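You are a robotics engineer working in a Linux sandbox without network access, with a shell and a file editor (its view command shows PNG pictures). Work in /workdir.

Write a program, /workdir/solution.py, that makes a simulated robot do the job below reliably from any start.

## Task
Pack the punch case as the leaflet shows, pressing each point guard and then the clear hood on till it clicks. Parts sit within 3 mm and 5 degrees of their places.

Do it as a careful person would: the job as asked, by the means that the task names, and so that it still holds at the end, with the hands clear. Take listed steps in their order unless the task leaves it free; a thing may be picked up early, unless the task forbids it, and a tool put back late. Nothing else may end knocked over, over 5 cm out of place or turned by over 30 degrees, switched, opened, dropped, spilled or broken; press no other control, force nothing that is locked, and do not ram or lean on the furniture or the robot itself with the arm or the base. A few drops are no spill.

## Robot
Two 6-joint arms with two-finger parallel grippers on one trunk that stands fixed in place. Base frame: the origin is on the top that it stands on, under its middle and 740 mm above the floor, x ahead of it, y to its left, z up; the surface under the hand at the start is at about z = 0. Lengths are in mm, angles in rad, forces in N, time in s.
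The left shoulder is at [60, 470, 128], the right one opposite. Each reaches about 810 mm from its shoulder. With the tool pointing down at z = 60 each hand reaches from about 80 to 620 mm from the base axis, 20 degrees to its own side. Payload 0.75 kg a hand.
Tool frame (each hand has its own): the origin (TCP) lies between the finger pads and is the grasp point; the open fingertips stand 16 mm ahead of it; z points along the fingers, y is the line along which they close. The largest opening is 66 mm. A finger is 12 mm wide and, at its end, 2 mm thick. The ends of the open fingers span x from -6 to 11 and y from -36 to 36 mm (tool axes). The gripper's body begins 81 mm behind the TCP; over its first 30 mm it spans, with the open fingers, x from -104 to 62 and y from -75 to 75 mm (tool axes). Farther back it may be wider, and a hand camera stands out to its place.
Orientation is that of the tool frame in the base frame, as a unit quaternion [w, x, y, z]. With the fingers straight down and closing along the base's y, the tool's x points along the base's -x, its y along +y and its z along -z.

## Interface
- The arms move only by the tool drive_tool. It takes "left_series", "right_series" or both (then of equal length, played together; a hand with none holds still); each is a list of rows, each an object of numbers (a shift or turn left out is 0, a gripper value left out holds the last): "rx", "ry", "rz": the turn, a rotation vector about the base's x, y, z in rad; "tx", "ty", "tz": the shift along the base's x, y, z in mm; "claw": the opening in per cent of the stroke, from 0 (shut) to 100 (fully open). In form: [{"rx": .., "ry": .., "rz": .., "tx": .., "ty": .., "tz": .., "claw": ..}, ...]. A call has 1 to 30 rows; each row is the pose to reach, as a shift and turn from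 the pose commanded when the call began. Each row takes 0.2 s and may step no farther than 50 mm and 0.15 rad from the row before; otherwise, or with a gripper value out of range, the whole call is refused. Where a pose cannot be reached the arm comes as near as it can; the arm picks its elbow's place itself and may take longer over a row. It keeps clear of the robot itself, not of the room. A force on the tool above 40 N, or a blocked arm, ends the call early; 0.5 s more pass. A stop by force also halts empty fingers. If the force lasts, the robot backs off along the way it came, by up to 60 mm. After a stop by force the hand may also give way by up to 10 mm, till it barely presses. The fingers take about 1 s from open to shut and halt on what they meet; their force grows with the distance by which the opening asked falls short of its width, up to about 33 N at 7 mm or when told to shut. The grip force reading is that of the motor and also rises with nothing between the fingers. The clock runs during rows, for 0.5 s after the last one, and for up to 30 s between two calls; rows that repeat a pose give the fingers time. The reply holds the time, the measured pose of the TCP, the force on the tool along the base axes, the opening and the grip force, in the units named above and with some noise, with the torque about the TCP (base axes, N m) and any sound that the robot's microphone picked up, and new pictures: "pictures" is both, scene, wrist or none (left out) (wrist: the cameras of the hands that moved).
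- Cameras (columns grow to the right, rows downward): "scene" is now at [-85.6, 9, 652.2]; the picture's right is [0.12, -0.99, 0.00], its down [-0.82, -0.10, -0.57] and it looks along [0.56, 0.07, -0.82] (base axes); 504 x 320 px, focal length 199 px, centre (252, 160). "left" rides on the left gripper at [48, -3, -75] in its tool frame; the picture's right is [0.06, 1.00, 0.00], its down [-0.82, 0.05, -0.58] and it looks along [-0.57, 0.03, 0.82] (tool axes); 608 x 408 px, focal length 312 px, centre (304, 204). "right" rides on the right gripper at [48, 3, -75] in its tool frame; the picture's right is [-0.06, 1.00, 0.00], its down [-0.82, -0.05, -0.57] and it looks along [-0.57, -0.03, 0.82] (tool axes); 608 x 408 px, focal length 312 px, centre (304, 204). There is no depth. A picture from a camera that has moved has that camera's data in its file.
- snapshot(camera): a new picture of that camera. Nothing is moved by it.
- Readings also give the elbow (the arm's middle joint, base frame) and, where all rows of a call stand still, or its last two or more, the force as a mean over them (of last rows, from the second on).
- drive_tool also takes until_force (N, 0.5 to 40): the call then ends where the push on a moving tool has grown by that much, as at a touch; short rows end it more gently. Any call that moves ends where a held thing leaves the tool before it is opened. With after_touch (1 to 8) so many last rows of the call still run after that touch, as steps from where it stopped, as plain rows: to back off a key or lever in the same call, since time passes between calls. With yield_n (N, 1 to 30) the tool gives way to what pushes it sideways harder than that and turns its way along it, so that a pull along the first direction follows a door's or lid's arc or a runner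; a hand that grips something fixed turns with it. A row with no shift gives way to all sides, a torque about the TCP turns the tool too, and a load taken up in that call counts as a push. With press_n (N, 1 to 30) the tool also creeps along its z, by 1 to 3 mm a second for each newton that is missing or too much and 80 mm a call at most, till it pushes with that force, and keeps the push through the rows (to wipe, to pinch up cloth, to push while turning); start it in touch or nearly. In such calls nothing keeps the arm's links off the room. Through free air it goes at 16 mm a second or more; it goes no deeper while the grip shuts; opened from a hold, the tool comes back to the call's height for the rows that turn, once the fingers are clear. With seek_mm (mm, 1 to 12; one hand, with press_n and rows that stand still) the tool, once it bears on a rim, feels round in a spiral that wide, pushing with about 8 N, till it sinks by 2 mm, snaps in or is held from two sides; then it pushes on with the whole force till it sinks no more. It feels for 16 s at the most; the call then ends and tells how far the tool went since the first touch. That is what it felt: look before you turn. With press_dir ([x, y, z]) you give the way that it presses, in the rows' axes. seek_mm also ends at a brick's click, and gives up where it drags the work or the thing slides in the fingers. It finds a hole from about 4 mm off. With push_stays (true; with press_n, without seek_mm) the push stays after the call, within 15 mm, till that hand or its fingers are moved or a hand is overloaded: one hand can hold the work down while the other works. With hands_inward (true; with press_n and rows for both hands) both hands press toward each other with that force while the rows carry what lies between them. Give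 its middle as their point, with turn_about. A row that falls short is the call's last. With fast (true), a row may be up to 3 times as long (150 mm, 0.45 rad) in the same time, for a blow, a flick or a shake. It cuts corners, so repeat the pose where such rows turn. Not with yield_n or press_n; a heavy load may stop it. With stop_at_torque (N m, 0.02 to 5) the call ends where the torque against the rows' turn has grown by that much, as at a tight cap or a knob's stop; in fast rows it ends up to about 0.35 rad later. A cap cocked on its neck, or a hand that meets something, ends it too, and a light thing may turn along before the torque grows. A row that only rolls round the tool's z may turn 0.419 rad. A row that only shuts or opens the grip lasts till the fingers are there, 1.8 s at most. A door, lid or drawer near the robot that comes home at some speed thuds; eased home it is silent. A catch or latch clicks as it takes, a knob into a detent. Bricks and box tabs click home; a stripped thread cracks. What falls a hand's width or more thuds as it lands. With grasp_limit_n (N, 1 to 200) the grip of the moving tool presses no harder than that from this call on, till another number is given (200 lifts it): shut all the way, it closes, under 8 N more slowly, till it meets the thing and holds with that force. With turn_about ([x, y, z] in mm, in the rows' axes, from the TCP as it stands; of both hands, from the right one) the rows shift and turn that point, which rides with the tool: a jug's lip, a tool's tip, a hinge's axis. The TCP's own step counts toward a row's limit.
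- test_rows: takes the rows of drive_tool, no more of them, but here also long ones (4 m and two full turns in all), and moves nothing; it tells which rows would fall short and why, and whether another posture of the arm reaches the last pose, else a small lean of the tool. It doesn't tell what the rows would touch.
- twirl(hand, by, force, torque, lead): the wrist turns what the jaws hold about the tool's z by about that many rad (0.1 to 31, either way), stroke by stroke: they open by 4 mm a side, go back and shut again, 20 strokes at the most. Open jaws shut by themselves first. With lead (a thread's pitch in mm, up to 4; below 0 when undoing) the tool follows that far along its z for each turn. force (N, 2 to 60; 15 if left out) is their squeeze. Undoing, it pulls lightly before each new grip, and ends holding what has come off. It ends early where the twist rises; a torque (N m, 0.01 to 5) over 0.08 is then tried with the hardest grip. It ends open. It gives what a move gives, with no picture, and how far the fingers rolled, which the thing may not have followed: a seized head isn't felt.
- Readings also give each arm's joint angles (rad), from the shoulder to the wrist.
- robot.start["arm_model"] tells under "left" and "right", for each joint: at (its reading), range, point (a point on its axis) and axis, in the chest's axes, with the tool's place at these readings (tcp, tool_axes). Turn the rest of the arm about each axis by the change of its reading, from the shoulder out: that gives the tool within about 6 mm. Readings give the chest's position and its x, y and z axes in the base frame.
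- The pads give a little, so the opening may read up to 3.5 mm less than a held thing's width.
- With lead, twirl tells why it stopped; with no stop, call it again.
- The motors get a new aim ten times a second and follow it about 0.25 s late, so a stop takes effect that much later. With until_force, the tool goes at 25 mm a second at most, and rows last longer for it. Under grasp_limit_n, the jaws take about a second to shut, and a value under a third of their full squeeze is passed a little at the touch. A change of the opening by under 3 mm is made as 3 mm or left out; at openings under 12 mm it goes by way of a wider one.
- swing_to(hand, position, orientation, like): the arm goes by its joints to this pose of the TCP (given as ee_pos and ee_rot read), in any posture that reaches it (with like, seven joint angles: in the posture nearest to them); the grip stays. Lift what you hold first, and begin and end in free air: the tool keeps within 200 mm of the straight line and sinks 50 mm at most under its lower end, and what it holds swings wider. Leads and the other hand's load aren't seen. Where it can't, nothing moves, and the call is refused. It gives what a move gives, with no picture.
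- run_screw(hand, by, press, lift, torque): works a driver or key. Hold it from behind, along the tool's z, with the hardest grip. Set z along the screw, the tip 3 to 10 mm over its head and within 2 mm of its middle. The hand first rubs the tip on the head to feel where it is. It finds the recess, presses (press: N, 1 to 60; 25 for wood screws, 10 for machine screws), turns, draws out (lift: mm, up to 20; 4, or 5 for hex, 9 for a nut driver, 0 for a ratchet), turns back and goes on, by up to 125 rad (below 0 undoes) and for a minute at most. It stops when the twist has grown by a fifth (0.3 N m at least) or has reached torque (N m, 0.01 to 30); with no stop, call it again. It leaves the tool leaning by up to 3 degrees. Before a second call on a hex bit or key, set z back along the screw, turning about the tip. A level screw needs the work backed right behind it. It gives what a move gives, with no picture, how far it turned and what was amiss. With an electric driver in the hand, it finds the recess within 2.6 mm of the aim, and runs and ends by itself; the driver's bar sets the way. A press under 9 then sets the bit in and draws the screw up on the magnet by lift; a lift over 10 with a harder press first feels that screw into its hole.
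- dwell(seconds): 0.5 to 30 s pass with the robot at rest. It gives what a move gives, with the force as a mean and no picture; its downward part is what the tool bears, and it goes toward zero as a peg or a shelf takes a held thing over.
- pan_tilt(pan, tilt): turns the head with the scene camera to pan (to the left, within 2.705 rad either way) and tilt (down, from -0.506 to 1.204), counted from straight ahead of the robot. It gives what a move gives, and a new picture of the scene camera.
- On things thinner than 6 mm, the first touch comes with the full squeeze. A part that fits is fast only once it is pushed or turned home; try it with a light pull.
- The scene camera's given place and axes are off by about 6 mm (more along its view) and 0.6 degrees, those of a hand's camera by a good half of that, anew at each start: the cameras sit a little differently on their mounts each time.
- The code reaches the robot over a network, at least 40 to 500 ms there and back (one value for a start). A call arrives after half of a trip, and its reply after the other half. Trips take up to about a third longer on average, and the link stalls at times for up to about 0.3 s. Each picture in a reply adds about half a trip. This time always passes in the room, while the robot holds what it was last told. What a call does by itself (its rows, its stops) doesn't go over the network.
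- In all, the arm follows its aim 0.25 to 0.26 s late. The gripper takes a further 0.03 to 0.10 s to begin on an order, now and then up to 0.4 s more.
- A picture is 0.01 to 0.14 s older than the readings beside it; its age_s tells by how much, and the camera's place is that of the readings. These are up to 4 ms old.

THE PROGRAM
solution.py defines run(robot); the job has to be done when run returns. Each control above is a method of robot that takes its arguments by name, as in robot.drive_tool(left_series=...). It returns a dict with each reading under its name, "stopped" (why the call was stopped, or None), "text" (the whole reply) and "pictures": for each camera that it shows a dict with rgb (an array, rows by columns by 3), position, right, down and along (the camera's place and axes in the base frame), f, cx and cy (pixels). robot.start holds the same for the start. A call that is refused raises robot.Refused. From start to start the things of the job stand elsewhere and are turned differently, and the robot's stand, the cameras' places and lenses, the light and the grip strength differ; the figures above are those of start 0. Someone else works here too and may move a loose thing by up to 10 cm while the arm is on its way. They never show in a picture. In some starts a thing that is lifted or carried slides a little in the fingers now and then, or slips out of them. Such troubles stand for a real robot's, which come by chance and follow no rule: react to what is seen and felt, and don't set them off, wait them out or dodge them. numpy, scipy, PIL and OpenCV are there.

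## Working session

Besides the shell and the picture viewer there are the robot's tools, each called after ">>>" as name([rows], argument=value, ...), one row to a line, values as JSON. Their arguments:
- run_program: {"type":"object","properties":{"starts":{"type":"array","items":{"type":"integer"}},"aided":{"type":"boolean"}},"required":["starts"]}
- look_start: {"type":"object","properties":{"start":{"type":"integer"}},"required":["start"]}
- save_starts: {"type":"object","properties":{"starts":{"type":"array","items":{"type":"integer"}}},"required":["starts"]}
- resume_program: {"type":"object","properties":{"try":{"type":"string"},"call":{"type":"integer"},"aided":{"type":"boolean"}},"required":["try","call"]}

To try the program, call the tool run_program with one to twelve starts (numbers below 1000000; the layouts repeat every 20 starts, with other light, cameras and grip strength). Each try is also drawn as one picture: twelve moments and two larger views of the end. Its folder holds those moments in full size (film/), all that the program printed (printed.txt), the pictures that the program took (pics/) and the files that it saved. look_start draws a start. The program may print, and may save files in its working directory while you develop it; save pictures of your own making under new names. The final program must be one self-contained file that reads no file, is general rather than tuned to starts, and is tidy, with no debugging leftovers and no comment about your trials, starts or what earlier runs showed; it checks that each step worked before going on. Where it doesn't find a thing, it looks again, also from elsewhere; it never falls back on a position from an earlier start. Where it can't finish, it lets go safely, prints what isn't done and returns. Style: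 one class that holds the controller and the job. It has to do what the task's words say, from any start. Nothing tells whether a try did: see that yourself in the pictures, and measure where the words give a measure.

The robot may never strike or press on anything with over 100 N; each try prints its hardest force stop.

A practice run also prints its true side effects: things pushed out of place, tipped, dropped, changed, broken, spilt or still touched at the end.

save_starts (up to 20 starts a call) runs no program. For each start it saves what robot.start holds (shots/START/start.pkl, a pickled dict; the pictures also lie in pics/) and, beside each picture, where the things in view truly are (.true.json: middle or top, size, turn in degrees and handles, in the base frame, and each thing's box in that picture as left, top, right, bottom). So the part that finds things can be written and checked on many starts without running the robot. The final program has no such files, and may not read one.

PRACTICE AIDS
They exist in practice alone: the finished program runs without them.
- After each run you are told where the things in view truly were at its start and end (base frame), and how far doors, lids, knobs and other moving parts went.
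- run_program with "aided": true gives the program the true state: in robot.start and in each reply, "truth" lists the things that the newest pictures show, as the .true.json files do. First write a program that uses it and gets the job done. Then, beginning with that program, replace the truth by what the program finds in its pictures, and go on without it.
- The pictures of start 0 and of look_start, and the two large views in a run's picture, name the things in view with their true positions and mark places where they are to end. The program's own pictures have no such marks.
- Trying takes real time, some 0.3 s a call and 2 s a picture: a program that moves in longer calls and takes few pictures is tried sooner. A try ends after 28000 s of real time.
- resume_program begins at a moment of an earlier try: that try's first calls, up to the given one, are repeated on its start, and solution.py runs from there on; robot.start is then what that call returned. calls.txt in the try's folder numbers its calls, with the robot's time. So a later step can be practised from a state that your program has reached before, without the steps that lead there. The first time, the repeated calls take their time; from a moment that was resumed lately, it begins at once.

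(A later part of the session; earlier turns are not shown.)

```bash
cd /workdir; cat src/e_colour.py src/f_things.py src/g_find.py
```

```text
# ---------------------------------------------------------------- colours

RED, YELLOW, GREEN, WHITE, MILKY = range(5)
BOARD_COLOUR = np.array([0.33, 0.44, 0.56])
# Sums of red, green and blue that are greater inside a thing of each colour than round it.
TINTS = np.array([[1, -1, 0], [0.5, 0.5, -1], [-0.9, 1.8, -0.9], [0, 0, 0], [0, 0, 1]], np.float32)


def board_colour(view):
    """The board's colour in a picture; None if too little of it shows."""
    points = np.stack(grid(np.r_[-100:-45:9, 50:145:12], np.arange(-280, 285, 12.0), [BOARD_TOP]), -1)
    rgb = sample(view.rgb, project(view, points))[visible(view, points)]
    rgb = rgb[rgb[:, 2] > 1.08 * rgb[:, 0]]
    return np.median(rgb, 0) if len(rgb) > 25 else None


def balanced(view, pixels):
    return sample(view.rgb, pixels) * view.arm.gain


def shares(rgb):
    """How surely each of these balanced colours is red, yellow or gold, green, white, and milky."""
    r, g, b = np.moveaxis(rgb, -1, 0)
    most = np.maximum(np.maximum(r, g), b)
    u, v = (r - g) / (most + 0.05), (g - b) / (most + 0.05)
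    red = np.minimum((u - 0.12) / 0.25, (0.35 - v) / 0.15)
    yellow = np.minimum((v - 0.2) / 0.15, (u + 0.25) / 0.1)
    green = np.minimum((-u - 0.24) / 0.15, (v - 0.08) / 0.15)
    white = np.minimum(np.minimum((0.15 - np.abs(v + 0.04)) / 0.06, (0.16 - np.abs(u + 0.05)) / 0.05), (most - 0.2) / 0.1)
    milky = np.minimum(np.minimum((r / (b + 0.01) - 0.6) / 0.04, (-v - 0.02) / 0.04), (b - 0.45) / 0.12)
    return np.clip(np.stack([red, yellow, green, white, milky], -1), 0, 1)


# ---------------------------------------------------------------- the things

# A thing has a kind, a centre and axes. Its z points the way that is up in the packed case.
# A round kind is made of cylinders: radius, half length, middle along z, rounding, colour.
POINT_HALF, POINT_AT, SHANK_HALF, SHANK_AT = 14.5, 20.5, 19.0, -16.0
SIZES = (("small", "red", 7.0), ("medium", "yellow", 8.5), ("large", "green", 10.0))
PUNCHES = [Bag(name=f"{size} punch", radius=r, half=35.0, grip_at=-7.0, colour=YELLOW,
               pieces=[(r - 3, POINT_HALF, POINT_AT, 0.5, YELLOW), (r, SHANK_HALF, SHANK_AT, 1.5, WHITE)])
           for size, _, r in SIZES]
GUARDS = [Bag(name=f"{colour} guard", radius=r, half=11.5, grip_at=1.0, colour=k, pieces=[(r, 11.5, 0.0, 1.2, k)])
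          for k, (_, colour, r) in enumerate(SIZES)]
CANISTER = Bag(name="canister", radius=11.1, half=24.0, grip_at=11.0, colour=WHITE, pieces=[(11.1, 24.0, 0.0, 0.8, WHITE)])
HOOD = Bag(name="hood", colour=MILKY, half=40.5, grip_at=20.0, size=np.array([25.5, 106.5, 40.5]))
LEAFLET = Bag(name="leaflet", colour=WHITE, size=np.array([0.0, 210.0, 153.0]))


def new_thing(kind, centre, axes):
    return Bag(kind=kind, centre=np.array(centre, float), axes=axes, support=0.0, facing=kind in PUNCHES, views=[])


def slot(kind, y, z, entry, steps, free=None, on=None):
    """A place in the case.

    The heights above it are where its part meets the tight fit, through which it is then
    lowered, and where it is clear of everything. A guard's slot is on that of its punch.
    """
    return Bag(kind=kind, centre=np.array([0.0, y, z]), axes=np.eye(3), entry=entry, steps=steps,
               free=free or entry, on=on, snaps=kind is HOOD or on is not None)


SLOTS = ([slot(PUNCHES[k // 2], HOLES[k, 1], 55.0, 22.0, (10, 5)) for k in range(6)]
         + [slot(GUARDS[k // 2], HOLES[k, 1], 82.5, 19.0, (6, 1.5), on=k) for k in range(6)]
         + [slot(CANISTER, HOLES[6, 1], 44.0, 22.0, (7, 1)), slot(HOOD, 0.0, 60.5, 22.0, (10, 6, 3, 1), free=76.0)])
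LAST = len(SLOTS) - 1


def lies(thing):
    return abs(thing.axes[2, 2]) < 0.5


def rest_spread(thing):
    """How unsure the pose of a resting thing is: one that lies flat can only turn and slide."""
    flat = abs(thing.axes[2, 2]) > 0.998 or abs(thing.axes[2, 2]) < 0.05
    return spread_of([0.4, 0.4, 5], [2, 2, 0.6]) if flat else spread_of(5, 2)


def skin(thing):
    return thing.centre + skin_of(thing.kind) @ thing.axes.T


def top_of(thing):
    return skin(thing)[:, 2].max()


def solids_of(thing):
    if thing.kind is HOOD:
        return [box(thing.centre, HOOD.size, thing.axes)]
    if thing.kind is LEAFLET:
        return [box(thing.centre + 19 * thing.axes[:, 0], LEAFLET.size + [20, 2, 4], thing.axes)]
    return [box(thing.centre + at * thing.axes[:, 2], [radius, half + 1.5 * (thing.kind in PUNCHES)], thing.axes)
            for radius, half, at, _, _ in thing.kind.pieces]


def skin_of(kind):
    """A few points spread over a thing's surface, in its own axes."""
    if kind is HOOD:
        return np.stack(grid((-1, 1), (-1, -0.4, 0.4, 1), (-1, 1)), -1) * HOOD.size
    along, around = grid(np.array([-1, 0, 1]) * kind.half, np.arange(8) * np.pi / 4)
    return np.where(along > 0, kind.pieces[0][0], kind.radius)[:, None] * heading(around) + along[:, None] * UP


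def held_balls(kind, centre, axes):
    """Balls that cover a thing at this pose in the tool's frame."""
    if kind is HOOD:
        middles, radius = np.stack(grid((-16, 16), np.linspace(-97, 97, 9), (-31, 0, 31)), -1), 11.0
    else:
        middles, radius = np.linspace(-1, 1, 5)[:, None] * (kind.half - 0.8 * kind.radius) * UP, kind.radius + 1
    return np.c_[centre + middles @ axes.T, np.full(len(middles), radius)]


def ground(points, fixtures=FIXTURES):
    """The height of what lies under these points."""
    height = np.zeros(points.shape[:-1])
    for solid in fixtures:
        over = (np.abs(points - solid.centre)[..., :2] < solid.half[:2]).all(-1)
        height = np.maximum(height, over * (solid.centre[2] + solid.half[2]))
    return height


# A cylinder's outline: which end each point is on (0 for a side), and where along that stretch.
OUTLINE_END = np.repeat([0, 0, -1, 1], 8)
OUTLINE_SIDE = np.repeat([-1, 1, 0, 0], 8)
OUTLINE_SHARE = np.tile(np.linspace(-0.86, 0.86, 8), 4)


def cylinder_outline(eye, centre, axis, radius, half, rim):
    """Points round the outlines of cylinders as the eye sees them, their normals, and which count."""
    along = ((eye - centre) * axis).sum(-1, keepdims=True)
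    aside = eye - centre - along * axis
    graze = np.arccos(np.minimum(radius / (norm(aside)[..., None] + 1e-9), 1))
    face_shows = OUTLINE_END * along > half
    around = np.where(face_shows, np.pi - (np.pi - graze) * OUTLINE_SHARE, graze * OUTLINE_SHARE)
    around = np.where(OUTLINE_END == 0, graze * OUTLINE_SIDE, around)[..., None]
    centre, axis, aside = centre[..., None, :], axis[..., None, :], unit(aside)[..., None, :]
    radial = np.cos(around) * aside + np.sin(around) * cross(axis, aside)
    offsets = np.where(OUTLINE_END == 0, OUTLINE_SHARE, OUTLINE_END)[:, None] * (half - rim) * axis + (radius - rim) * radial
    normals = unit(cross(np.where(OUTLINE_END[:, None] == 0, axis, cross(axis, radial)), centre + offsets - eye))
    normals *= np.sign((normals * offsets).sum(-1, keepdims=True))
    return centre + offsets + rim * normals, normals, face_shows | (graze > 0.6)


def box_edges(size, step):
    """Points along the edges of a box, with the outward directions of the two faces that meet there."""
    rows = []
    for i, j, k in ((0, 1, 2), (1, 2, 0), (2, 0, 1)):
        count = int(2 * size[k] / step)
        for a, b, t in zip(*grid((-1, 1), (-1, 1), (np.arange(count) * 2 + 1) / max(count, 1) - 1)):
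            one, two = a * np.eye(3)[i], b * np.eye(3)[j]
            rows.append([(one + two + t * np.eye(3)[k]) * size, one, two])
    return np.moveaxis(np.array(rows), 1, 0)


HOOD.edges = box_edges(HOOD.size, 9)
LEAFLET.edges = box_edges(LEAFLET.size, 12)
LEAFLET.edges = LEAFLET.edges[:, (LEAFLET.edges[0, :, 2] < 0) & (LEAFLET.edges[1:, :, 0].sum(0) < 0)]


def outline(kind, centre, axes, eye):
    """Points on the outline of things of one kind, their normals, which count, and the colour inside."""
    if kind in (HOOD, LEAFLET):
        points, one, two = (edges @ back(axes) for edges in kind.edges)
        points = points + centre[..., None, :]
        normals = unit(cross(cross(one, two), points - eye))
        if kind is LEAFLET:
            upper, outward = np.ones(points.shape[:-1], bool), one + two + axes[..., None, :, 0]
        else:
            upper = np.maximum(one[..., 2], two[..., 2]) > 0.72
            outward = one * (one[..., 2:] < 0.72) + two * (two[..., 2:] < 0.72)
        normals *= np.sign((normals * outward).sum(-1, keepdims=True))
        shows = [((eye - points) * face).sum(-1) > 0 for face in (one, two)]
        colours = np.where(upper.reshape(-1, upper.shape[-1])[0] & (kind is HOOD), MILKY, WHITE)
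        return points, normals, upper | (shows[0] != shows[1]), colours
    found = []
    for radius, half, at, rim, colour in kind.pieces:
        points, normals, counts = cylinder_outline(eye, centre + at * axes[..., 2], axes[..., 2], radius, half, rim)
        found.append((points, normals, counts & (OUTLINE_END * at >= 0), np.full(len(OUTLINE_END), colour)))
    return [np.concatenate(some, axis) for some, axis in zip(zip(*found), (-2, -2, -1, 0))]


def steps_in(inner, outer, colours):
    """How much the picture falls off from inner to outer colours, on the outline of these colours."""
    fall = inner - outer
    return np.where(colours == WHITE, norm(fall) / 1.7, (fall * TINTS[colours]).sum(-1))


def evidence(kind, centres, axes, views):
    """For each of many poses of a thing, how many points of its outline stand out, and how many could."""
    total, count = 0.0, 0
    for view in views:
        points, normals, counts, colours = outline(kind, centres, axes, view.at)
        width = max(1.6, 1.5 * depth(view, np.mean(centres, 0)) / view.f)
        pixels = [project(view, points + way * width * normals) for way in (-1, 1)]
        inner, outer = (balanced(view, some) for some in pixels)
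        score = np.clip(steps_in(inner, outer, colours) / np.where(colours < WHITE, 0.22, 0.1), -1, 1)
        score *= np.where(colours == kind.colour, shares(inner)[..., kind.colour], 0.4)
        counts = counts & in_sight(view, pixels[0]) & in_sight(view, pixels[1])
        counts &= sample(view.rings, (pixels[0] + pixels[1]) / 2) < 128
        total, count = total + (score * counts).sum(-1), count + counts.sum(-1)
    return total, count


def likeness(kind, centres, axes, views):
    total, count = evidence(kind, centres, axes, views)
    return total / (count + 8)


def cover(kind, centres, axes, views):
    """For each of many poses of a part, how much more of its colour than of others its first piece covers."""
    radius, half, at, rim, colour = kind.pieces[0]
    middles, total = centres + at * axes[..., 2], 0.0
    for view in views:
        middle = project(view, middles)[:, None]
        spokes = project(view, cylinder_outline(view.at, middles, axes[..., 2], radius, half, rim)[0]) - middle
        spokes = np.take_along_axis(spokes, np.arctan2(spokes[..., 1], spokes[..., 0]).argsort(1)[..., None], 1)
        chords = np.roll(spokes, 1, 1) - np.roll(spokes, -1, 1)
        areas = (chords[..., 0] * spokes[..., 1] - chords[..., 1] * spokes[..., 0]) / 4
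        rgb = view.rgb * view.arm.gain
        light = np.clip(rgb.max(-1) / 0.3, 0.2, 1)
        votes = (2 * shares(rgb / np.maximum(light, 0.4)[..., None])[..., colour] - 1) * light * (view.clear > 250)
        votes = np.mean([sample(np.float32(votes), middle + np.sqrt(k / 8) * spokes) for k in (1, 3, 5, 7)], 0)
        total = total + (votes * areas).sum(1) * (depth(view, middles.mean(0)) / view.f) ** 2
    return total / (4 * radius * half)


def fit_pose(thing, views, spread, reaches, blockers):
    """Fits a thing's pose to its outlines, given the covariance of its turn and place.

    Its support becomes the share of the outline that is found where it belongs.
    """
    centre0, axes0, prior = thing.centre, thing.axes, np.linalg.inv(spread)
    thing.support, thing.sought, thing.spread = 0.0, 0, spread
    for reach in reaches:
        rows = [np.zeros((0, 12))]
        for view in views:
            points, normals, counts, colours = outline(thing.kind, thing.centre, thing.axes, view.at)
            counts = counts & visible(view, points, blockers)
            points, normals, colours = points[counts], normals[counts], colours[counts]
            pixel = depth(view, points)[:, None] / view.f
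            span = np.ceil(max(reach * view.f / norm(thing.centre - view.at), 2))
            offsets = np.arange(-span - 1, span + 1.01, 0.5)
            lines = project(view, points[:, None] + normals[:, None] * (offsets * pixel)[..., None])
            rgb = balanced(view, lines)
            response = steps_in(rgb[:, :-4], rgb[:, 4:], colours[:, None])
            shift, height = peaks(response * (1 - 0.4 * (offsets[2:-2] / span) ** 2), offsets[2:-2])
            found = np.clip(height / np.where(colours < WHITE, 0.06, 0.03) - 0.4, 0, 1)
            if thing.kind.colour < WHITE:
                beyond = balanced(view, project(view, points + normals * np.maximum(3.5, 3 * pixel)))
                found *= 1 - 0.7 * shares(beyond)[:, thing.kind.colour] * (colours < WHITE)
            edges = points + normals * shift[:, None] * pixel
            plain = in_sight(view, lines).all(1) & (sample(view.rings, project(view, edges)) < 128)
            rows.append(np.c_[edges, points, normals, pixel, found, colours][plain])
        rows = np.vstack(rows)
        if len(rows) < 8:
            return thing
        edges, normals, pixel, found = rows[:, :3], rows[:, 6:9], rows[:, 9], rows[:, 10]
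        local, noise = (rows[:, 3:6] - thing.centre) @ thing.axes, np.hypot(0.5 * pixel, 0.25)
        trust = found * np.where(rows[:, 11] == thing.kind.colour, 1, 0.3)
        for _ in range(4):
            levers = local @ thing.axes.T
            miss = ((edges - thing.centre - levers) * normals).sum(1)
            slope = np.c_[cross(levers, normals), normals]
            width = np.maximum(noise, 0.3 * reach)
            weight = 0.25 * trust / (width ** 2 + miss ** 2)
            thing.spread = np.linalg.inv(slope.T * weight @ slope + prior)
            away = np.r_[turn_of(thing.axes @ axes0.T), thing.centre - centre0]
            step = thing.spread @ (slope.T * weight @ miss - prior @ away)
            thing.axes, thing.centre = turn(step[:3]) @ thing.axes, thing.centre + step[3:]
        thing.support, thing.sought = (found * np.exp(-0.5 * (miss / (1.5 * noise)) ** 2)).sum() / (len(rows) + 4), len(rows)
    return thing


def spread_of(turns, shifts, axes=np.eye(3)):
    """A covariance from the doubts in turn (degrees) about, and shift along, each of these axes."""
    both = np.kron(np.eye(2), axes)
    return both @ np.diag(np.r_[np.ones(3) * turns * DEG, np.ones(3) * shifts] ** 2) @ both.T


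def hollowness(part, views, blockers):
    """How much darker than its rim the middle of a part's lower end is, and of its upper end.

    Also gives for each end how well the pictures show it; 1 is well enough.
    """
    ring = heading(np.arange(12) * np.pi / 6) @ part.axes.T
    dark, shown = np.zeros(2), np.zeros(2)
    for end, way in enumerate((-1, 1)):
        middle = part.centre + way * part.kind.half * part.axes[:, 2]
        for view in views:
            facing = way * unit(view.at - middle) @ part.axes[:, 2]
            points = middle + ring * np.array([0.25 * part.kind.radius, part.kind.radius - 1.8])[:, None, None]
            if facing > 0.25 and visible(view, points, blockers).mean(1).min() > 0.6:
                inner, rim = np.median(balanced(view, project(view, points)).max(-1), 1) + 0.03
                weight = (facing * part.kind.radius * view.f / norm(view.at - middle) / 7) ** 2
                dark[end], shown[end] = dark[end] + weight * np.log(rim / inner), shown[end] + weight
    return dark / np.maximum(shown, 1e-6), shown


# ---------------------------------------------------------------- finding things

def views_of(point, views, blockers, count):
    """The nearest few pictures that show this point."""
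    views = [view for view in views if visible(view, point[None], blockers)[0]]
    return sorted(views, key=lambda view: norm(view.at - point))[:count]


def freshness(ways, point, views):
    """How far each of these directions from a point is from those of the pictures, up to a limit."""
    return np.min([np.full(len(ways), 0.8)] + [angle(ways, view.at - point) for view in views], 0)


def summits(height, least, size):
    """Indices of the local highs of a map, the highest first."""
    tops = np.argwhere((height >= cv2.dilate(height, np.ones((size, size)))) & (height > least))
    return tops[np.argsort(-height[tuple(tops.T)])]


def find_leaflet(views):
    """The leaflet, by its lower edge and its sides."""
    def poses(x, y, yaw):
        axes = rot_z(yaw * DEG) @ rot_y(30 * DEG)
        return np.c_[x, y, 0 * x + 2] + LEAFLET.size[2] * axes[..., 2], axes

    x, y, yaw = grid(np.arange(150, 290, 2.5), [0.0], np.arange(-12, 12.1, 1))
    best = likeness(LEAFLET, *poses(x, y, yaw), views).argmax()
    along, x, yaw = grid(np.arange(-130, 131, 2.5), x[best] + np.array([-2, 0, 2]), yaw[best] + np.array([-0.7, 0, 0.7]))
    centres, axes = poses(x - along * np.sin(yaw * DEG), along, yaw)
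    best = likeness(LEAFLET, centres, axes, views).argmax()
    leaflet = new_thing(LEAFLET, centres[best], axes[best])
    return fit_pose(leaflet, views, spread_of([0.2, 0.2, 2], [4, 4, 0.5]), (4, 3, 2), FIXTURES)


def hood_near(centre, yaw, lying, views, blockers):
    """The hood, standing or on its side, near this pose; or None. Which way it opens is left open."""
    near, half = views_of(centre + 12 * UP, views, blockers, 8), HOOD.size[0 if lying else 2]
    if not near:
        return None
    for way, reach in ((0, 30), (1, 30), (0, 6), (1, 6)):
        shift, turned, floor = grid(np.arange(-reach, reach + 0.1, 2), np.arange(-6, 6.1, 1) * DEG * (1 - way), (0, BOARD_TOP))
        centres = centre * [1, 1, 0] + shift[:, None] * rot_z(yaw)[:, way] + (floor + half)[:, None] * UP
        axes = rot_z(yaw + turned) @ rot_y(lying * np.pi / 2)
        corners = centres[:, None] + HOOD.edges[0, ::6] @ back(axes)
        free = np.min([gap_to(solid, corners).min(-1) for solid in off_floor(blockers)], 0) > -4
        scores = likeness(HOOD, centres, axes, near) * free
        centre, yaw = centres[scores.argmax()], yaw + turned[scores.argmax()]
    hood = new_thing(HOOD, centre, axes[scores.argmax()])
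    fit_pose(hood, views, spread_of([0.3, 0.3, 2], [3, 3, 0.5]), (3, 2, 1.5), blockers)
    return hood if scores.max() > 0.12 and hood.support > 0.38 else None


def find_hood(views, leaflet, blockers):
    """The hood, as a milky block with edges; or None."""
    step = 3.0
    x, y = np.arange(-360, 330, step), np.arange(-500, 501, step)
    around = np.stack(grid(*[np.arange(-42, 43) * step] * 2), -1).reshape(85, 85, 2)
    yaws, found = np.arange(-90, 90, 2) * DEG, []
    for lying in (False, True):
        half = HOOD.size[::-1] if lying else HOOD.size
        points = np.stack(grid(x, y, [2 * half[2] + 6]), -1).reshape(len(x), len(y), 3)
        votes = np.array([shares(balanced(view, project(view, points)))[..., MILKY] for view in views])
        seen = np.array([in_sight(view, project(view, points)) for view in views])
        milky = (((votes * seen).sum(0) / (seen.sum(0) + 0.7)) ** 2).astype(np.float32)
        milky[(points - leaflet.centre) @ leaflet.axes[:, 0] > -25] = 0.3
        matches = []
        for yaw in yaws:
            beyond = (np.abs(around @ rot_z(yaw)[:2, :2]) - half[:2]).max(-1)
            inside, border = beyond < 0, (beyond > 3) & (beyond < 18)
            pattern = inside / inside.sum() - 0.7 * border / border.sum()
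            matches.append(cv2.matchTemplate(milky, pattern.astype(np.float32), cv2.TM_CCORR))
        for i, j in summits(np.max(matches, 0), 0.1, 11)[:2]:
            centre, yaw = np.array([x[i + 42], y[j + 42], half[2]]), yaws[np.array(matches)[:, i, j].argmax()]
            found.append(hood_near(centre, yaw, lying, views, blockers))
    return max(filter(None, found), key=lambda hood: hood.support, default=None)


def rest_poses(kind, spot, tilt):
    """Poses in which a part may rest at this tilt, with its first piece near the spot."""
    yaws = np.arange(0, 1 if tilt == 0 else 180 if tilt == 90 and kind not in PUNCHES else 360, 15) * DEG
    dx, dy, yaw = grid(*[np.arange(-15, 15.1, 3) if kind is CANISTER else np.arange(-7.5, 7.6, 2.5)] * 2, yaws)
    axes = rot_z(yaw) @ rot_y(tilt * DEG)
    centres = np.c_[spot[0] + dx, spot[1] + dy, 0 * dx] - kind.pieces[0][2] * axes[..., 2] * [1, 1, 0]
    below = centres - (0 < tilt < 90) * kind.half * axes[..., 2]
    floor = ground(below, [BOARD] if kind in PUNCHES and tilt == 0 else FIXTURES)
    centres[:, 2] = floor + kind.half * np.cos(tilt * DEG) + kind.radius * np.sin(tilt * DEG)
    return centres, axes


def can_rest(kind, centres, axes, solids):
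    """False for poses in which a part would cut into a solid, or lean on nothing."""
    along, points = skin_of(kind)[:, 2], centres[:, None] + skin_of(kind) @ back(axes)
    in_rack = (gap_to(RACK, centres - kind.half * axes[..., 2]) < 0) & (axes[:, 2, 2] > 0.95) & (kind in PUNCHES)
    gaps = np.min([gap_to(solid, points) + 99 * (in_rack[:, None] & (solid is RACK)) for solid in solids], 0)
    rise = axes[:, 2, 2:]
    held_up = np.where(along * rise >= 0, gaps, 99).min(1) < 4
    return (gaps.min(1) > -4) & (held_up | (np.abs(rise[:, 0]) > 0.97) | (np.abs(rise[:, 0]) < 0.2))


def identify(spot, options, views, solids):
    """The part, of these kinds at these tilts, that best explains the pictures near a spot; or None."""
    views, tries = views_of(spot, views, solids, 6), []
    near = [solid for solid in solids if gap_to(solid, spot) < 90 or solid is TABLE]
    for kind, tilt in options if views else ():
        centres, axes = rest_poses(kind, spot, tilt)
        able = can_rest(kind, centres, axes, near)
        if not able.any():
            continue
        centres, axes, flat = centres[able], axes[able], tilt in (0, 90)
        scores = likeness(kind, centres, axes, views[:4])
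        other_way = scores * (axes[:, :, 2] @ axes[scores.argmax(), :, 2] < 0.5)
        for some in (scores, other_way):
            if some.max() > max(0.15, 0.7 * scores.max()):
                part = new_thing(kind, centres[some.argmax()], axes[some.argmax()])
                fit_pose(part, views, spread_of([0.4, 0.4, 10], [4, 4, 0.7]) if flat else spread_of(12, 4), (4, 2.5, 1.5, 1), solids)
                if can_rest(kind, part.centre[None], part.axes[None], near)[0]:
                    part.support -= 0.06 * (not flat)
                    tries.append(part)
    return max((part for part in tries if part.support > 0.35), key=lambda part: part.support, default=None)


def rests(kinds, *tilts):
    return [(kind, tilt) for kind in kinds for tilt in tilts]


# What to look for in each colour at each height over the ground, and at which tilts it may rest.
LAYERS = [(RED, 9, rests(GUARDS[:1], 0, 50, 90)), (GREEN, 11, rests(GUARDS[2:], 0, 50, 90)),
          (YELLOW, 55, rests(PUNCHES, 0)), (YELLOW, 10, rests(GUARDS[1:2], 0, 50, 90) + rests(PUNCHES, 90)),
          (WHITE, 20, rests([CANISTER], 0, 60, 90))]


def paint_out(views, thing):
    """Copies of the pictures in which a part's own pixels no longer count."""
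    copies = [Bag(**{**vars(view), "clear": view.clear.copy()}) for view in views]
    for view in copies:
        if depth(view, thing.centre) > 60:
            points = outline(thing.kind, thing.centre, thing.axes, view.at)[0]
            cv2.fillConvexPoly(view.clear, cv2.convexHull(np.int32(np.rint(project(view, points)))), 0)
    return copies


def spots_of(colour, height, views, blockers):
    """The places at this height over the ground on whose colour the pictures agree."""
    x, y = np.arange(-300, 240, 3.0), np.arange(-460, 461, 3.0)
    points = np.stack(grid(x, y, [height]), -1)
    points[:, 2] += ground(points, [BOARD] if height > 50 else FIXTURES)
    votes = np.array([shares(balanced(view, project(view, points)))[:, colour] for view in views])
    some = (votes > 0.5).any(0)
    gaps = np.min([gap_to(solid, points[some]) for solid in blockers if solid is not RACK], 0)
    some[some] = gaps > (7 if colour == WHITE else 3)
    if colour == WHITE:
        some &= votes.sum(0) > 0.4 * sum(in_sight(view, project(view, points)) for view in views)
    seen = np.array([visible(view, points[some], blockers) for view in views])
    agree = np.zeros(len(points), np.float32)
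    agree[some] = (votes[:, some] * seen).sum(0) / (seen.sum(0) + 0.4)
    agree = agree.reshape(len(x), len(y))
    agree = cv2.GaussianBlur(agree, (0, 0), 2.0 if colour == WHITE else 0.9) - 0.5 * cv2.GaussianBlur(agree, (0, 0), 7)
    return [points[i * len(y) + j] for i, j in summits(agree, 0.27, 5)[:14]]


def find_parts(views, solids):
    """The parts that the pictures show among the solids that are known."""
    def taken(point, things):
        return any(gap_to(solid, point) < 3 for thing in things for solid in solids_of(thing))

    sure, doubtful = [], []
    for colour, height, options in LAYERS:
        blockers = solids + [solid for thing in sure for solid in solids_of(thing)]
        for spot in spots_of(colour, height, views, blockers):
            part = None if taken(spot, sure) else identify(spot, options, views, blockers)
            if part:
                (sure if part.support > 0.65 else doubtful).append(part)
    found = []
    for part in sorted(sure + doubtful, key=lambda part: -part.support * part.sought ** 0.2):
        support, blockers = part.support, solids + [solid for thing in found for solid in solids_of(thing)]
        fit_pose(part, views_of(part.centre, views, solids, 6), spread_of(0.3, 0.3), (1,), blockers)
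        part.support = min(support, part.support)
        least = 0.6 if gap_to(BLOCK, part.centre) < 13 else 0.5 if part.kind is CANISTER else 0.38
        if part.support > least and not taken(part.centre, found):
            found.append(part)
            views = paint_out(views, part)
    return found
```

```bash
cd /workdir; cat src/h_grasp.py src/m_motion.py
```

```text
# ---------------------------------------------------------------- ways to hold a thing

PAD_MIDDLE, GAPE = 4.0, 11.0
FINGERTIP = np.array([PAD_MIDDLE, 0.0, 16.0])


def holds_of(kind):
    """Families of poses of a thing in the tool's frame, each with the width between the pads."""
    def family(width, axes, deep, grip_at, worth, roll_step):
        return Bag(centre=np.c_[0 * deep + PAD_MIDDLE, 0 * deep, deep] - grip_at * axes[..., 2], axes=axes,
                   width=width, worth=worth - 0.5 * (deep - 7), rolls=np.arange(0, 360, roll_step) * DEG)

    if kind is HOOD:
        lean = np.array([0, 12, 24, 36, -12, -24, -36]) * DEG
        return [family(2 * HOOD.size[0], rot_y(np.pi - lean) @ rot_z(np.pi / 2), np.full(7, 7.0), HOOD.grip_at, 0, 180)]
    leans, depths = np.array([0, 12, 24, 33, 41, 49, 57, 66, 78, 90, 114, 123, 131, 139]) * DEG, np.array([7, 9.5, 11.5])
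    lean, deep = grid(np.r_[leans, -leans[1:]], depths)
    families = [family(2 * kind.radius, rot_y(np.pi - lean), deep, kind.grip_at, 0, 10)]
    if 2 * kind.half + GAPE < STROKE:
        way, deep = grid((-1, 1), depths)
        families.append(family(2 * kind.half, rot_x(way * np.pi / 2), deep, 0.0, -2, 10))
    return families


def tool_for(centre, axes, hold_centre, hold_axes):
    """The tool's pose that gives a thing this pose when it is held in this way."""
    tool = axes @ back(hold_axes)
    return centre - apply(tool, hold_centre), tool


def way_out(axes):
    """The steepest way up on which open fingers pass what lies between them."""
    return unit(UP - axes[..., 1] * axes[..., 2:, 1])


def stances(arm, pose, holds, solids, slack=0.0, chance=lambda shape: 0.0):
    """For each hold the worth of the best way to have the thing at this pose, and its axes in that way."""
    rolled = pose.axes @ rot_z(holds.rolls)
    tcp, axes = tool_for(pose.centre, rolled, holds.centre[:, None], holds.axes[:, None])
    q, balls = joints_for(arm, tcp, axes), np.vstack([finger_balls(holds.width + GAPE), GRIPPER])
    balls[:, 3] += np.maximum(-balls[:, 2], 0) / 35 - slack
    joints = joint_room(q) + 0.03 * slack
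    able = (joints > 0) & (np.abs(axes[..., 2, 1]) < 0.55 + 0.03 * slack)
    able[able] = clearance(true_arm(arm, q[able]), balls, FLOORS, 1.0) > 0.7
    room = np.full(able.shape, 10.0)
    for rise in (0, 22, 50):
        higher = joints_for(arm, tcp + rise * way_out(axes), axes)
        joints = np.minimum(joints, joint_room(higher) + 0.03 * slack)
        able &= joints > 0
        room[able] = np.minimum(room[able], clearance(true_arm(arm, higher[able]), balls, off_floor(solids), 10.0))
        able &= room > 1
    tilt = angle(axes[..., 2], -UP) / (45 * DEG)
    worth = 6 * np.log(np.maximum(room, 1)) + 12 * np.minimum(joints, 0.35) - 3 * tilt ** 2 - 8 * np.abs(axes[..., 2, 1])
    worth = np.where(able, worth - 0.3 * np.abs(q[..., 5]) + chance(able.shape), -np.inf)
    return Bag(arm=arm, holds=holds, worth=worth.max(1), axes=rolled[worth.argmax(1)])


def best_move(here, there):
    """The best way to take a thing, given the stances where it is and where it is to go; or None."""
    moves = []
    for a, b in zip(here, there):
        worth = a.worth + b.worth + a.holds.worth
        k = worth.argmax()
        if worth[k] > -np.inf:
            moves.append(Bag(worth=worth[k], arm=a.arm, axes=a.axes[k],
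                             hold=Bag(centre=a.holds.centre[k], axes=a.holds.axes[k], width=a.holds.width)))
    return max(moves, key=lambda move: move.worth, default=None)


def lowest_pose(place):
    """The pose at which a thing is let go at a place."""
    return Bag(centre=place.centre + getattr(place, "steps", [0])[-1] * UP, axes=place.axes)


# The hood on its side is too wide for one hand. Both press their open fingertips on its ends and roll it.
SPREAD, SQUEEZE = 24.0, 9.0
LEADING_TIP = np.array([-1.0, 0.0, 15.5])
ROLLING_SPOTS = np.stack(grid((-85.0, 82.0), (0.0, -30.0, 30.0), [BOARD_TOP]), -1)


def lengthwise(hood):
    """The yaw of a level frame whose y runs along the hood, to the left."""
    along = hood.axes[:, 1] * np.sign(hood.axes[1, 1])
    return np.arctan2(-along[0], along[1])


def rolled_onto(hood, spot, roll):
    """The hood as it rests square on a spot after a roll about its length."""
    axes = rot_y(roll) @ rot_z(-lengthwise(hood)) @ hood.axes
    return new_thing(HOOD, spot + np.abs(axes[2]) @ HOOD.size * UP, axes)


def hood_way(hood, spot, roll):
    """Legs of rows (place, yaw, roll) that lift the hood, take it square over a spot, roll it and set it down."""
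    end, yaw, low = rolled_onto(hood, spot, roll).centre, lengthwise(hood), spot[2] + 64
    high = low + 76 * (spot[0] * hood.centre[0] < 0)
    corners = np.array([[*hood.centre, yaw, 0], [*hood.centre[:2], high, yaw, 0], [*spot[:2], high, 0, 0],
                        [*spot[:2], low, 0, 0], [*spot[:2], low, 0, roll], [*(end + 7 * UP), 0, roll], [*end, 0, roll]])
    return [np.linspace(a, b, int(norm((b - a) / [7, 7, 6, 0.04, 0.04])) + 3)
            for a, b in zip(corners, corners[1:]) if (a != b).any()]


def end_hold(hand, rows, lean, tip_over, out=0.0):
    """Poses of a tool whose fingertips are on, or so far off, the hood's end along these rows."""
    level = rot_z(rows[:, 3])
    axes = level @ rot_y(rows[:, 4] + tip_over) @ tool_axes(SIDE[hand] * np.pi / 2, lean)
    middle = rows[:, :3] + apply(level @ rot_y(rows[:, 4]), 4 * UP)
    return middle - SIDE[hand] * (HOOD.size[1] + out) * level[..., 1] - axes @ LEADING_TIP, axes

# ---------------------------------------------------------------- the controller and the job

SAFE_HEIGHT, PATIENCE = 110.0, 6
PARKED = np.array([0.5, -0.83, 2.0, 0.0, 1.9, 0.0])


class Stuck(Exception):
    """The step in hand cannot go on as planned."""


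class Lost(Stuck):
    """A thing is not where it was thought to be."""


class Packer:
    """Drives both arms, keeps track of what lies where, and packs the case."""

    def __init__(self, robot):
        self.robot, self.troubles = robot, (Stuck, robot.Refused, np.linalg.LinAlgError, ValueError)
        self.random = np.random.default_rng(0)
        self.reply, self.trouble = robot.start, None
        self.world = Bag(origin=np.zeros(3), axes=np.eye(3))
        self.arms = [self.new_arm(hand) for hand in HANDS]
        self.leaflet, self.hood, self.loose, self.packed = None, None, [], {}
        self.views, self.clicks, self.done, self.setbacks = [], 0, set(), 0

    def new_arm(self, hand):
        start = self.robot.start
        q, lens = read_joints(hand, start), new_view(start["pictures"][hand])
        a = forward(hand, q)
        return Bag(hand=hand, world=self.world, q=q, aim=q, aim_known=False, sag=np.zeros(6), way=np.zeros(6),
                   friction=FRICTION.copy(), opening=start[hand + "_opening"], held=None, hold=None,
                   gain=np.ones(3, np.float32), board_colours=[],
                   lens=lens, lens_at=(lens.at - a.tcp) @ a.axes, lens_axes=a.axes.T @ lens.axes,
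                   fit=np.zeros(18), spread=np.diag(CALIBRATION_SPREAD ** 2), sights=[])

    def other(self, arm):
        return self.arms[arm is self.arms[0]]

    # ------------------------------------------------------------ moving

    def note(self, reply):
        """Takes in the readings of a reply."""
        for arm in self.arms:
            arm.q, arm.opening = read_joints(arm.hand, reply), reply[arm.hand + "_opening"]
        self.reply = reply
        self.clicks += any(sound in str(reply.get("heard")) for sound in ("snap", "click"))

    def drive(self, aims, opening=None, pictures=None):
        """Plays rows of joint aims, given as (arm, rows) pairs. False if the call was stopped."""
        done, count = 0, len(aims[0][1])
        while done < count:
            series, size = {}, 30
            for arm, rows in aims:
                now, then = forward(arm.hand, arm.aim), forward(arm.hand, rows[done:done + 30])
                series[arm.hand] = np.c_[then.tcp - now.tcp, turn_of(then.axes @ now.axes.T)]
                size = min(size, np.r_[norm(series[arm.hand][:, 3:]) > 2.0, True].argmax())
            options = {"pictures": pictures} if pictures and done + size == count else {}
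            claw = {} if opening is None else {"claw": float(np.clip(100 * opening / STROKE, 0, 100))}
            for hand, rows in series.items():
                options[hand + "_series"] = [dict(zip(("tx", "ty", "tz", "rx", "ry", "rz"), row), **claw)
                                             for row in rows[:size].tolist()]
            self.note(self.robot.drive_tool(**options))
            done += size
            self.trouble = self.reply["stopped"] or ("out of reach" in self.reply["text"] and "the arm falls short")
            for arm, rows in aims:
                arm.aim = arm.q if self.trouble else rows[done - 1]
                arm.aim_known &= not self.trouble
            if self.trouble:
                return False
        return True

    def leads(self, arm, path):
        """Aims that lead each joint along the path against its friction, then let it rest."""
        steps, way = np.diff(np.vstack([arm.q, path]), axis=0), np.zeros((len(path) + 1, 6))
        for i, step in enumerate(steps):
            way[i + 1] = np.where(np.abs(step) > 2e-5, np.sign(step), way[i])
        path = np.vstack([arm.q, path, [path[-1]] * 3])
        lead = np.vstack([way[1], way[1:], way[-1], way[-1], np.zeros(6)]) * arm.friction
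        return path + droop(arm.hand, path) + arm.sag + lead, way[-1]

    def follow(self, arm, path, free=True, **options):
        """Takes the joints along a path. In free air the miss at its end teaches the next move."""
        path = np.atleast_2d(path)
        (aims, way), far = self.leads(arm, path), np.abs(path[-1] - arm.q).max() > 0.15
        if not self.drive([(arm, aims)], **options):
            raise Stuck(self.trouble)
        if free:
            miss = np.clip(path[-1] - arm.q, -0.02, 0.02)
            arm.sag = np.clip(arm.sag + (0.8 if far else 0.6) * miss, -0.04, 0.04)
            turned = (way * arm.way < 0) & (not far)
            arm.friction = np.clip(arm.friction + 0.2 * miss * way * turned, 0.6 * FRICTION, 1.6 * FRICTION)
        arm.way = np.where(way != 0, way, arm.way)

    def grip(self, arm, opening, **options):
        """Moves the fingers alone."""
        if not self.drive([(arm, np.array([arm.aim] * 3))], opening, **options):
            raise Stuck(self.trouble)

    def straight(self, arm, tcp, axes, step=6.0, start=None):
        """Joint rows that take the tool on a straight line."""
        now = true_arm(arm, arm.q if start is None else start)
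        twist = turn_of(axes @ now.axes.T)
        count = int(max(norm(tcp - now.tcp) / step, norm(twist) / (0.01 * step))) + 1
        share = np.arange(1, count + 1)[:, None] / count
        return joints_for(arm, now.tcp + (tcp - now.tcp) * share, turn(twist * share) @ now.axes)

    def slide(self, arm, tcp, axes, step=6.0, **options):
        path = self.straight(arm, tcp, axes, step)
        if joint_room(path).min() < -0.08 or np.abs(np.diff(np.vstack([arm.q, path]), axis=0)).max() > 0.3:
            raise Stuck("out of reach")
        self.follow(arm, path, **options)

    def slope(self, arm, q, point):
        """How a point that rides with the tool shifts, and how the tool turns, with each joint."""
        shift, twist = np.split(jacobian(arm.hand, q + arm.fit[:6]).T, 2, axis=1)
        shift, twist = shift @ self.world.axes, twist @ self.world.axes
        return np.c_[shift + cross(twist, true_arm(arm, q).axes @ point), twist].T

    def push(self, arm, q, point, force):
        """How far the aims must lead the joints for a point on the tool to push with this force."""
        return force @ self.slope(arm, q, point)[:3] / STIFFNESS

    def settle(self, arm, tcp, axes, point=np.zeros(3), level=0.5, height=1.0, tilt=1.2 * DEG, tries=8):
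        """Nudges a point that rides with the tool to where it would be in this pose of the tool."""
        weight, sag = 1 / np.array([level, level, height, tilt, tilt, tilt]), arm.sag
        for attempt in range(tries + 1):
            now = true_arm(arm, arm.q)
            miss = np.r_[tcp + (axes - now.axes) @ point - now.tcp, turn_of(axes @ now.axes.T)] * weight
            worst = max(norm(miss[:2]), abs(miss[2]), norm(miss[3:]))
            if worst < 1 + 0.08 * attempt or attempt == tries:
                return worst
            slope = self.slope(arm, arm.q, point)
            if norm(slope[:3] @ (arm.sag - sag)) > 9 or norm(miss / weight * [1, 1, 1, 80, 80, 80]) > 30:
                arm.sag = sag
                raise Stuck("the hand is held off its place")
            goal = arm.q + best_nudge(slope * weight[:, None], miss, SCATTER)
            count = int(np.abs(goal - arm.q).max() / 0.02) + 1
            self.follow(arm, np.linspace(arm.q, goal, count + 1)[1:])

    # ------------------------------------------------------------ keeping clear

    def scenery(self, *without):
        """All solids but the arms, what they hold, and these things."""
        without += tuple(arm.held for arm in self.arms)
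        things = [self.leaflet, self.hood, *self.loose, *self.packed.values()]
        solids = FIXTURES + robot_stand(self.world) + ([] if self.leaflet else [BACK_OF_TABLE])
        return solids + [solid for thing in things if thing and not any(thing is other for other in without)
                         for solid in solids_of(thing)]

    def solids(self, arm, *without):
        """All that this arm has to keep clear of."""
        other = self.other(arm)
        solids = self.scenery(*without) + out_of_bounds(self.world) + arm_solids(true_arm(other, other.q), other.opening)
        return solids + (solids_of(self.in_hand(other)) if other.held else [])

    def in_hand(self, arm):
        """The held thing, at the pose that the arm now gives it."""
        now = true_arm(arm, arm.q)
        arm.held.centre, arm.held.axes = now.tcp + now.axes @ arm.hold.centre, now.axes @ arm.hold.axes
        return arm.held

    def balls(self, arm, opening=None):
        """The balls that cover the hand and what it holds."""
        balls = [finger_balls(arm.opening if opening is None else opening), GRIPPER]
        return np.vstack(balls + ([held_balls(arm.held.kind, arm.hold.centre, arm.hold.axes)] if arm.held else []))

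    def room(self, arm, q, balls=None, solids=None):
        """The arm's clearance at each of these joint angles; far below zero where it can't go."""
        q = np.atleast_2d(q)
        least, able = np.full(len(q), -99.0), joint_room(q) > -0.08
        if able.any():
            least[able] = clearance(true_arm(arm, q[able]), self.balls(arm) if balls is None else balls,
                                    self.solids(arm) if solids is None else solids)
        return least

    def route(self, arm, goal, margin, opening=None):
        """Corners of a path in joint space that keeps the margin, except close to its ends."""
        balls, solids = self.balls(arm, max(arm.opening, opening or 0)), self.solids(arm)
        ends = np.array([arm.q, goal])
        tips, end_room = true_arm(arm, ends).tcp, self.room(arm, ends, balls, solids)

        def raised(q, height):
            return q - np.eye(6)[1] * height / max(norm((forward(arm.hand, q).tcp - shoulder(arm.hand))[:2]), 250)

        def tucked(q):
            return np.r_[q[0], -0.5, 1.6, 0.5 * q[3], 1.5, q[5]]

        def shortfall(corners):
            path = np.vstack([np.linspace(a, b, int(np.abs(b - a).max() / 0.05) + 3)
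                              for a, b in zip([arm.q] + corners, corners)])
            away = norm(true_arm(arm, path).tcp[:, None] - tips)
            need = np.minimum(margin, (np.minimum(end_room, margin) - 1.5 + 0.25 * away).min(1))
            return (need - self.room(arm, path, balls, solids)).max()

        centres, radii = arm_balls(true_arm(arm, ends), balls)
        below = (SAFE_HEIGHT - (centres[..., 2] - radii).min(1)) * (norm(tips[1] - tips[0]) > 70)
        vias = [[raised(q, height) for q, height in zip(ends, below) if height > 10], []]
        vias += [[raised(q, height) for q in some] for height in (45, 100, 170) for some in (ends[:1], ends[1:], ends)]
        for height in (0, 60):
            vias += [[raised(arm.q, height), *some, raised(goal, height)]
                     for some in ([tucked((arm.q + goal) / 2)], [tucked(arm.q), tucked(goal)])]
        vias += [[raised(arm.q, 50), tucked((arm.q + goal) / 2) + self.random.normal(0, 0.4, 6), raised(goal, 50)]
                 for _ in range(25)]
        best = (0.5 * margin, None)
        for via in vias:
            best = min(best, (shortfall(via + [goal]), via + [goal]), key=lambda pair: pair[0])
            if best[0] <= 0:
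                break
        return best[1]

    def travel(self, arm, goal, margin=16.0, opening=None, pictures=None, corners=None):
        """Goes to the joint angles round everything, sending an idle other arm home if it is in the way."""
        corners = corners or self.route(arm, goal, margin, opening)
        if corners is None and goal is not PARKED and self.park(self.other(arm)):
            corners = self.route(arm, goal, margin, opening)
        if corners is None:
            raise Stuck("no way there")
        path = np.vstack([paced(arm.hand, a, b) for a, b in zip([arm.q] + corners, corners)])
        self.follow(arm, path, opening=opening, pictures=pictures if arm.aim_known else None)
        if not arm.aim_known:
            self.renew_aim(arm)
            self.follow(arm, goal, pictures=pictures)

    def renew_aim(self, arm):
        """Gives the arm an absolute aim, from which the rows of later calls count."""
        a = forward(arm.hand, arm.aim)
        x, y, z, w = Rotation.from_matrix(a.axes).as_quat().tolist()
        try:
            self.note(self.robot.swing_to(hand=arm.hand, position=a.tcp.tolist(), orientation=[w, x, y, z],
                                          like=np.insert(arm.aim, 2, 0).tolist()))
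            arm.aim_known, arm.sag = not self.reply["stopped"], np.zeros(6)
        except self.robot.Refused:
            pass

    def park(self, arm):
        """Sends the arm home unless it holds something. True if it moved."""
        moves = not arm.held and np.abs(arm.q - PARKED).max() > 0.1
        if moves:
            self.travel(arm, PARKED)
        return moves
```

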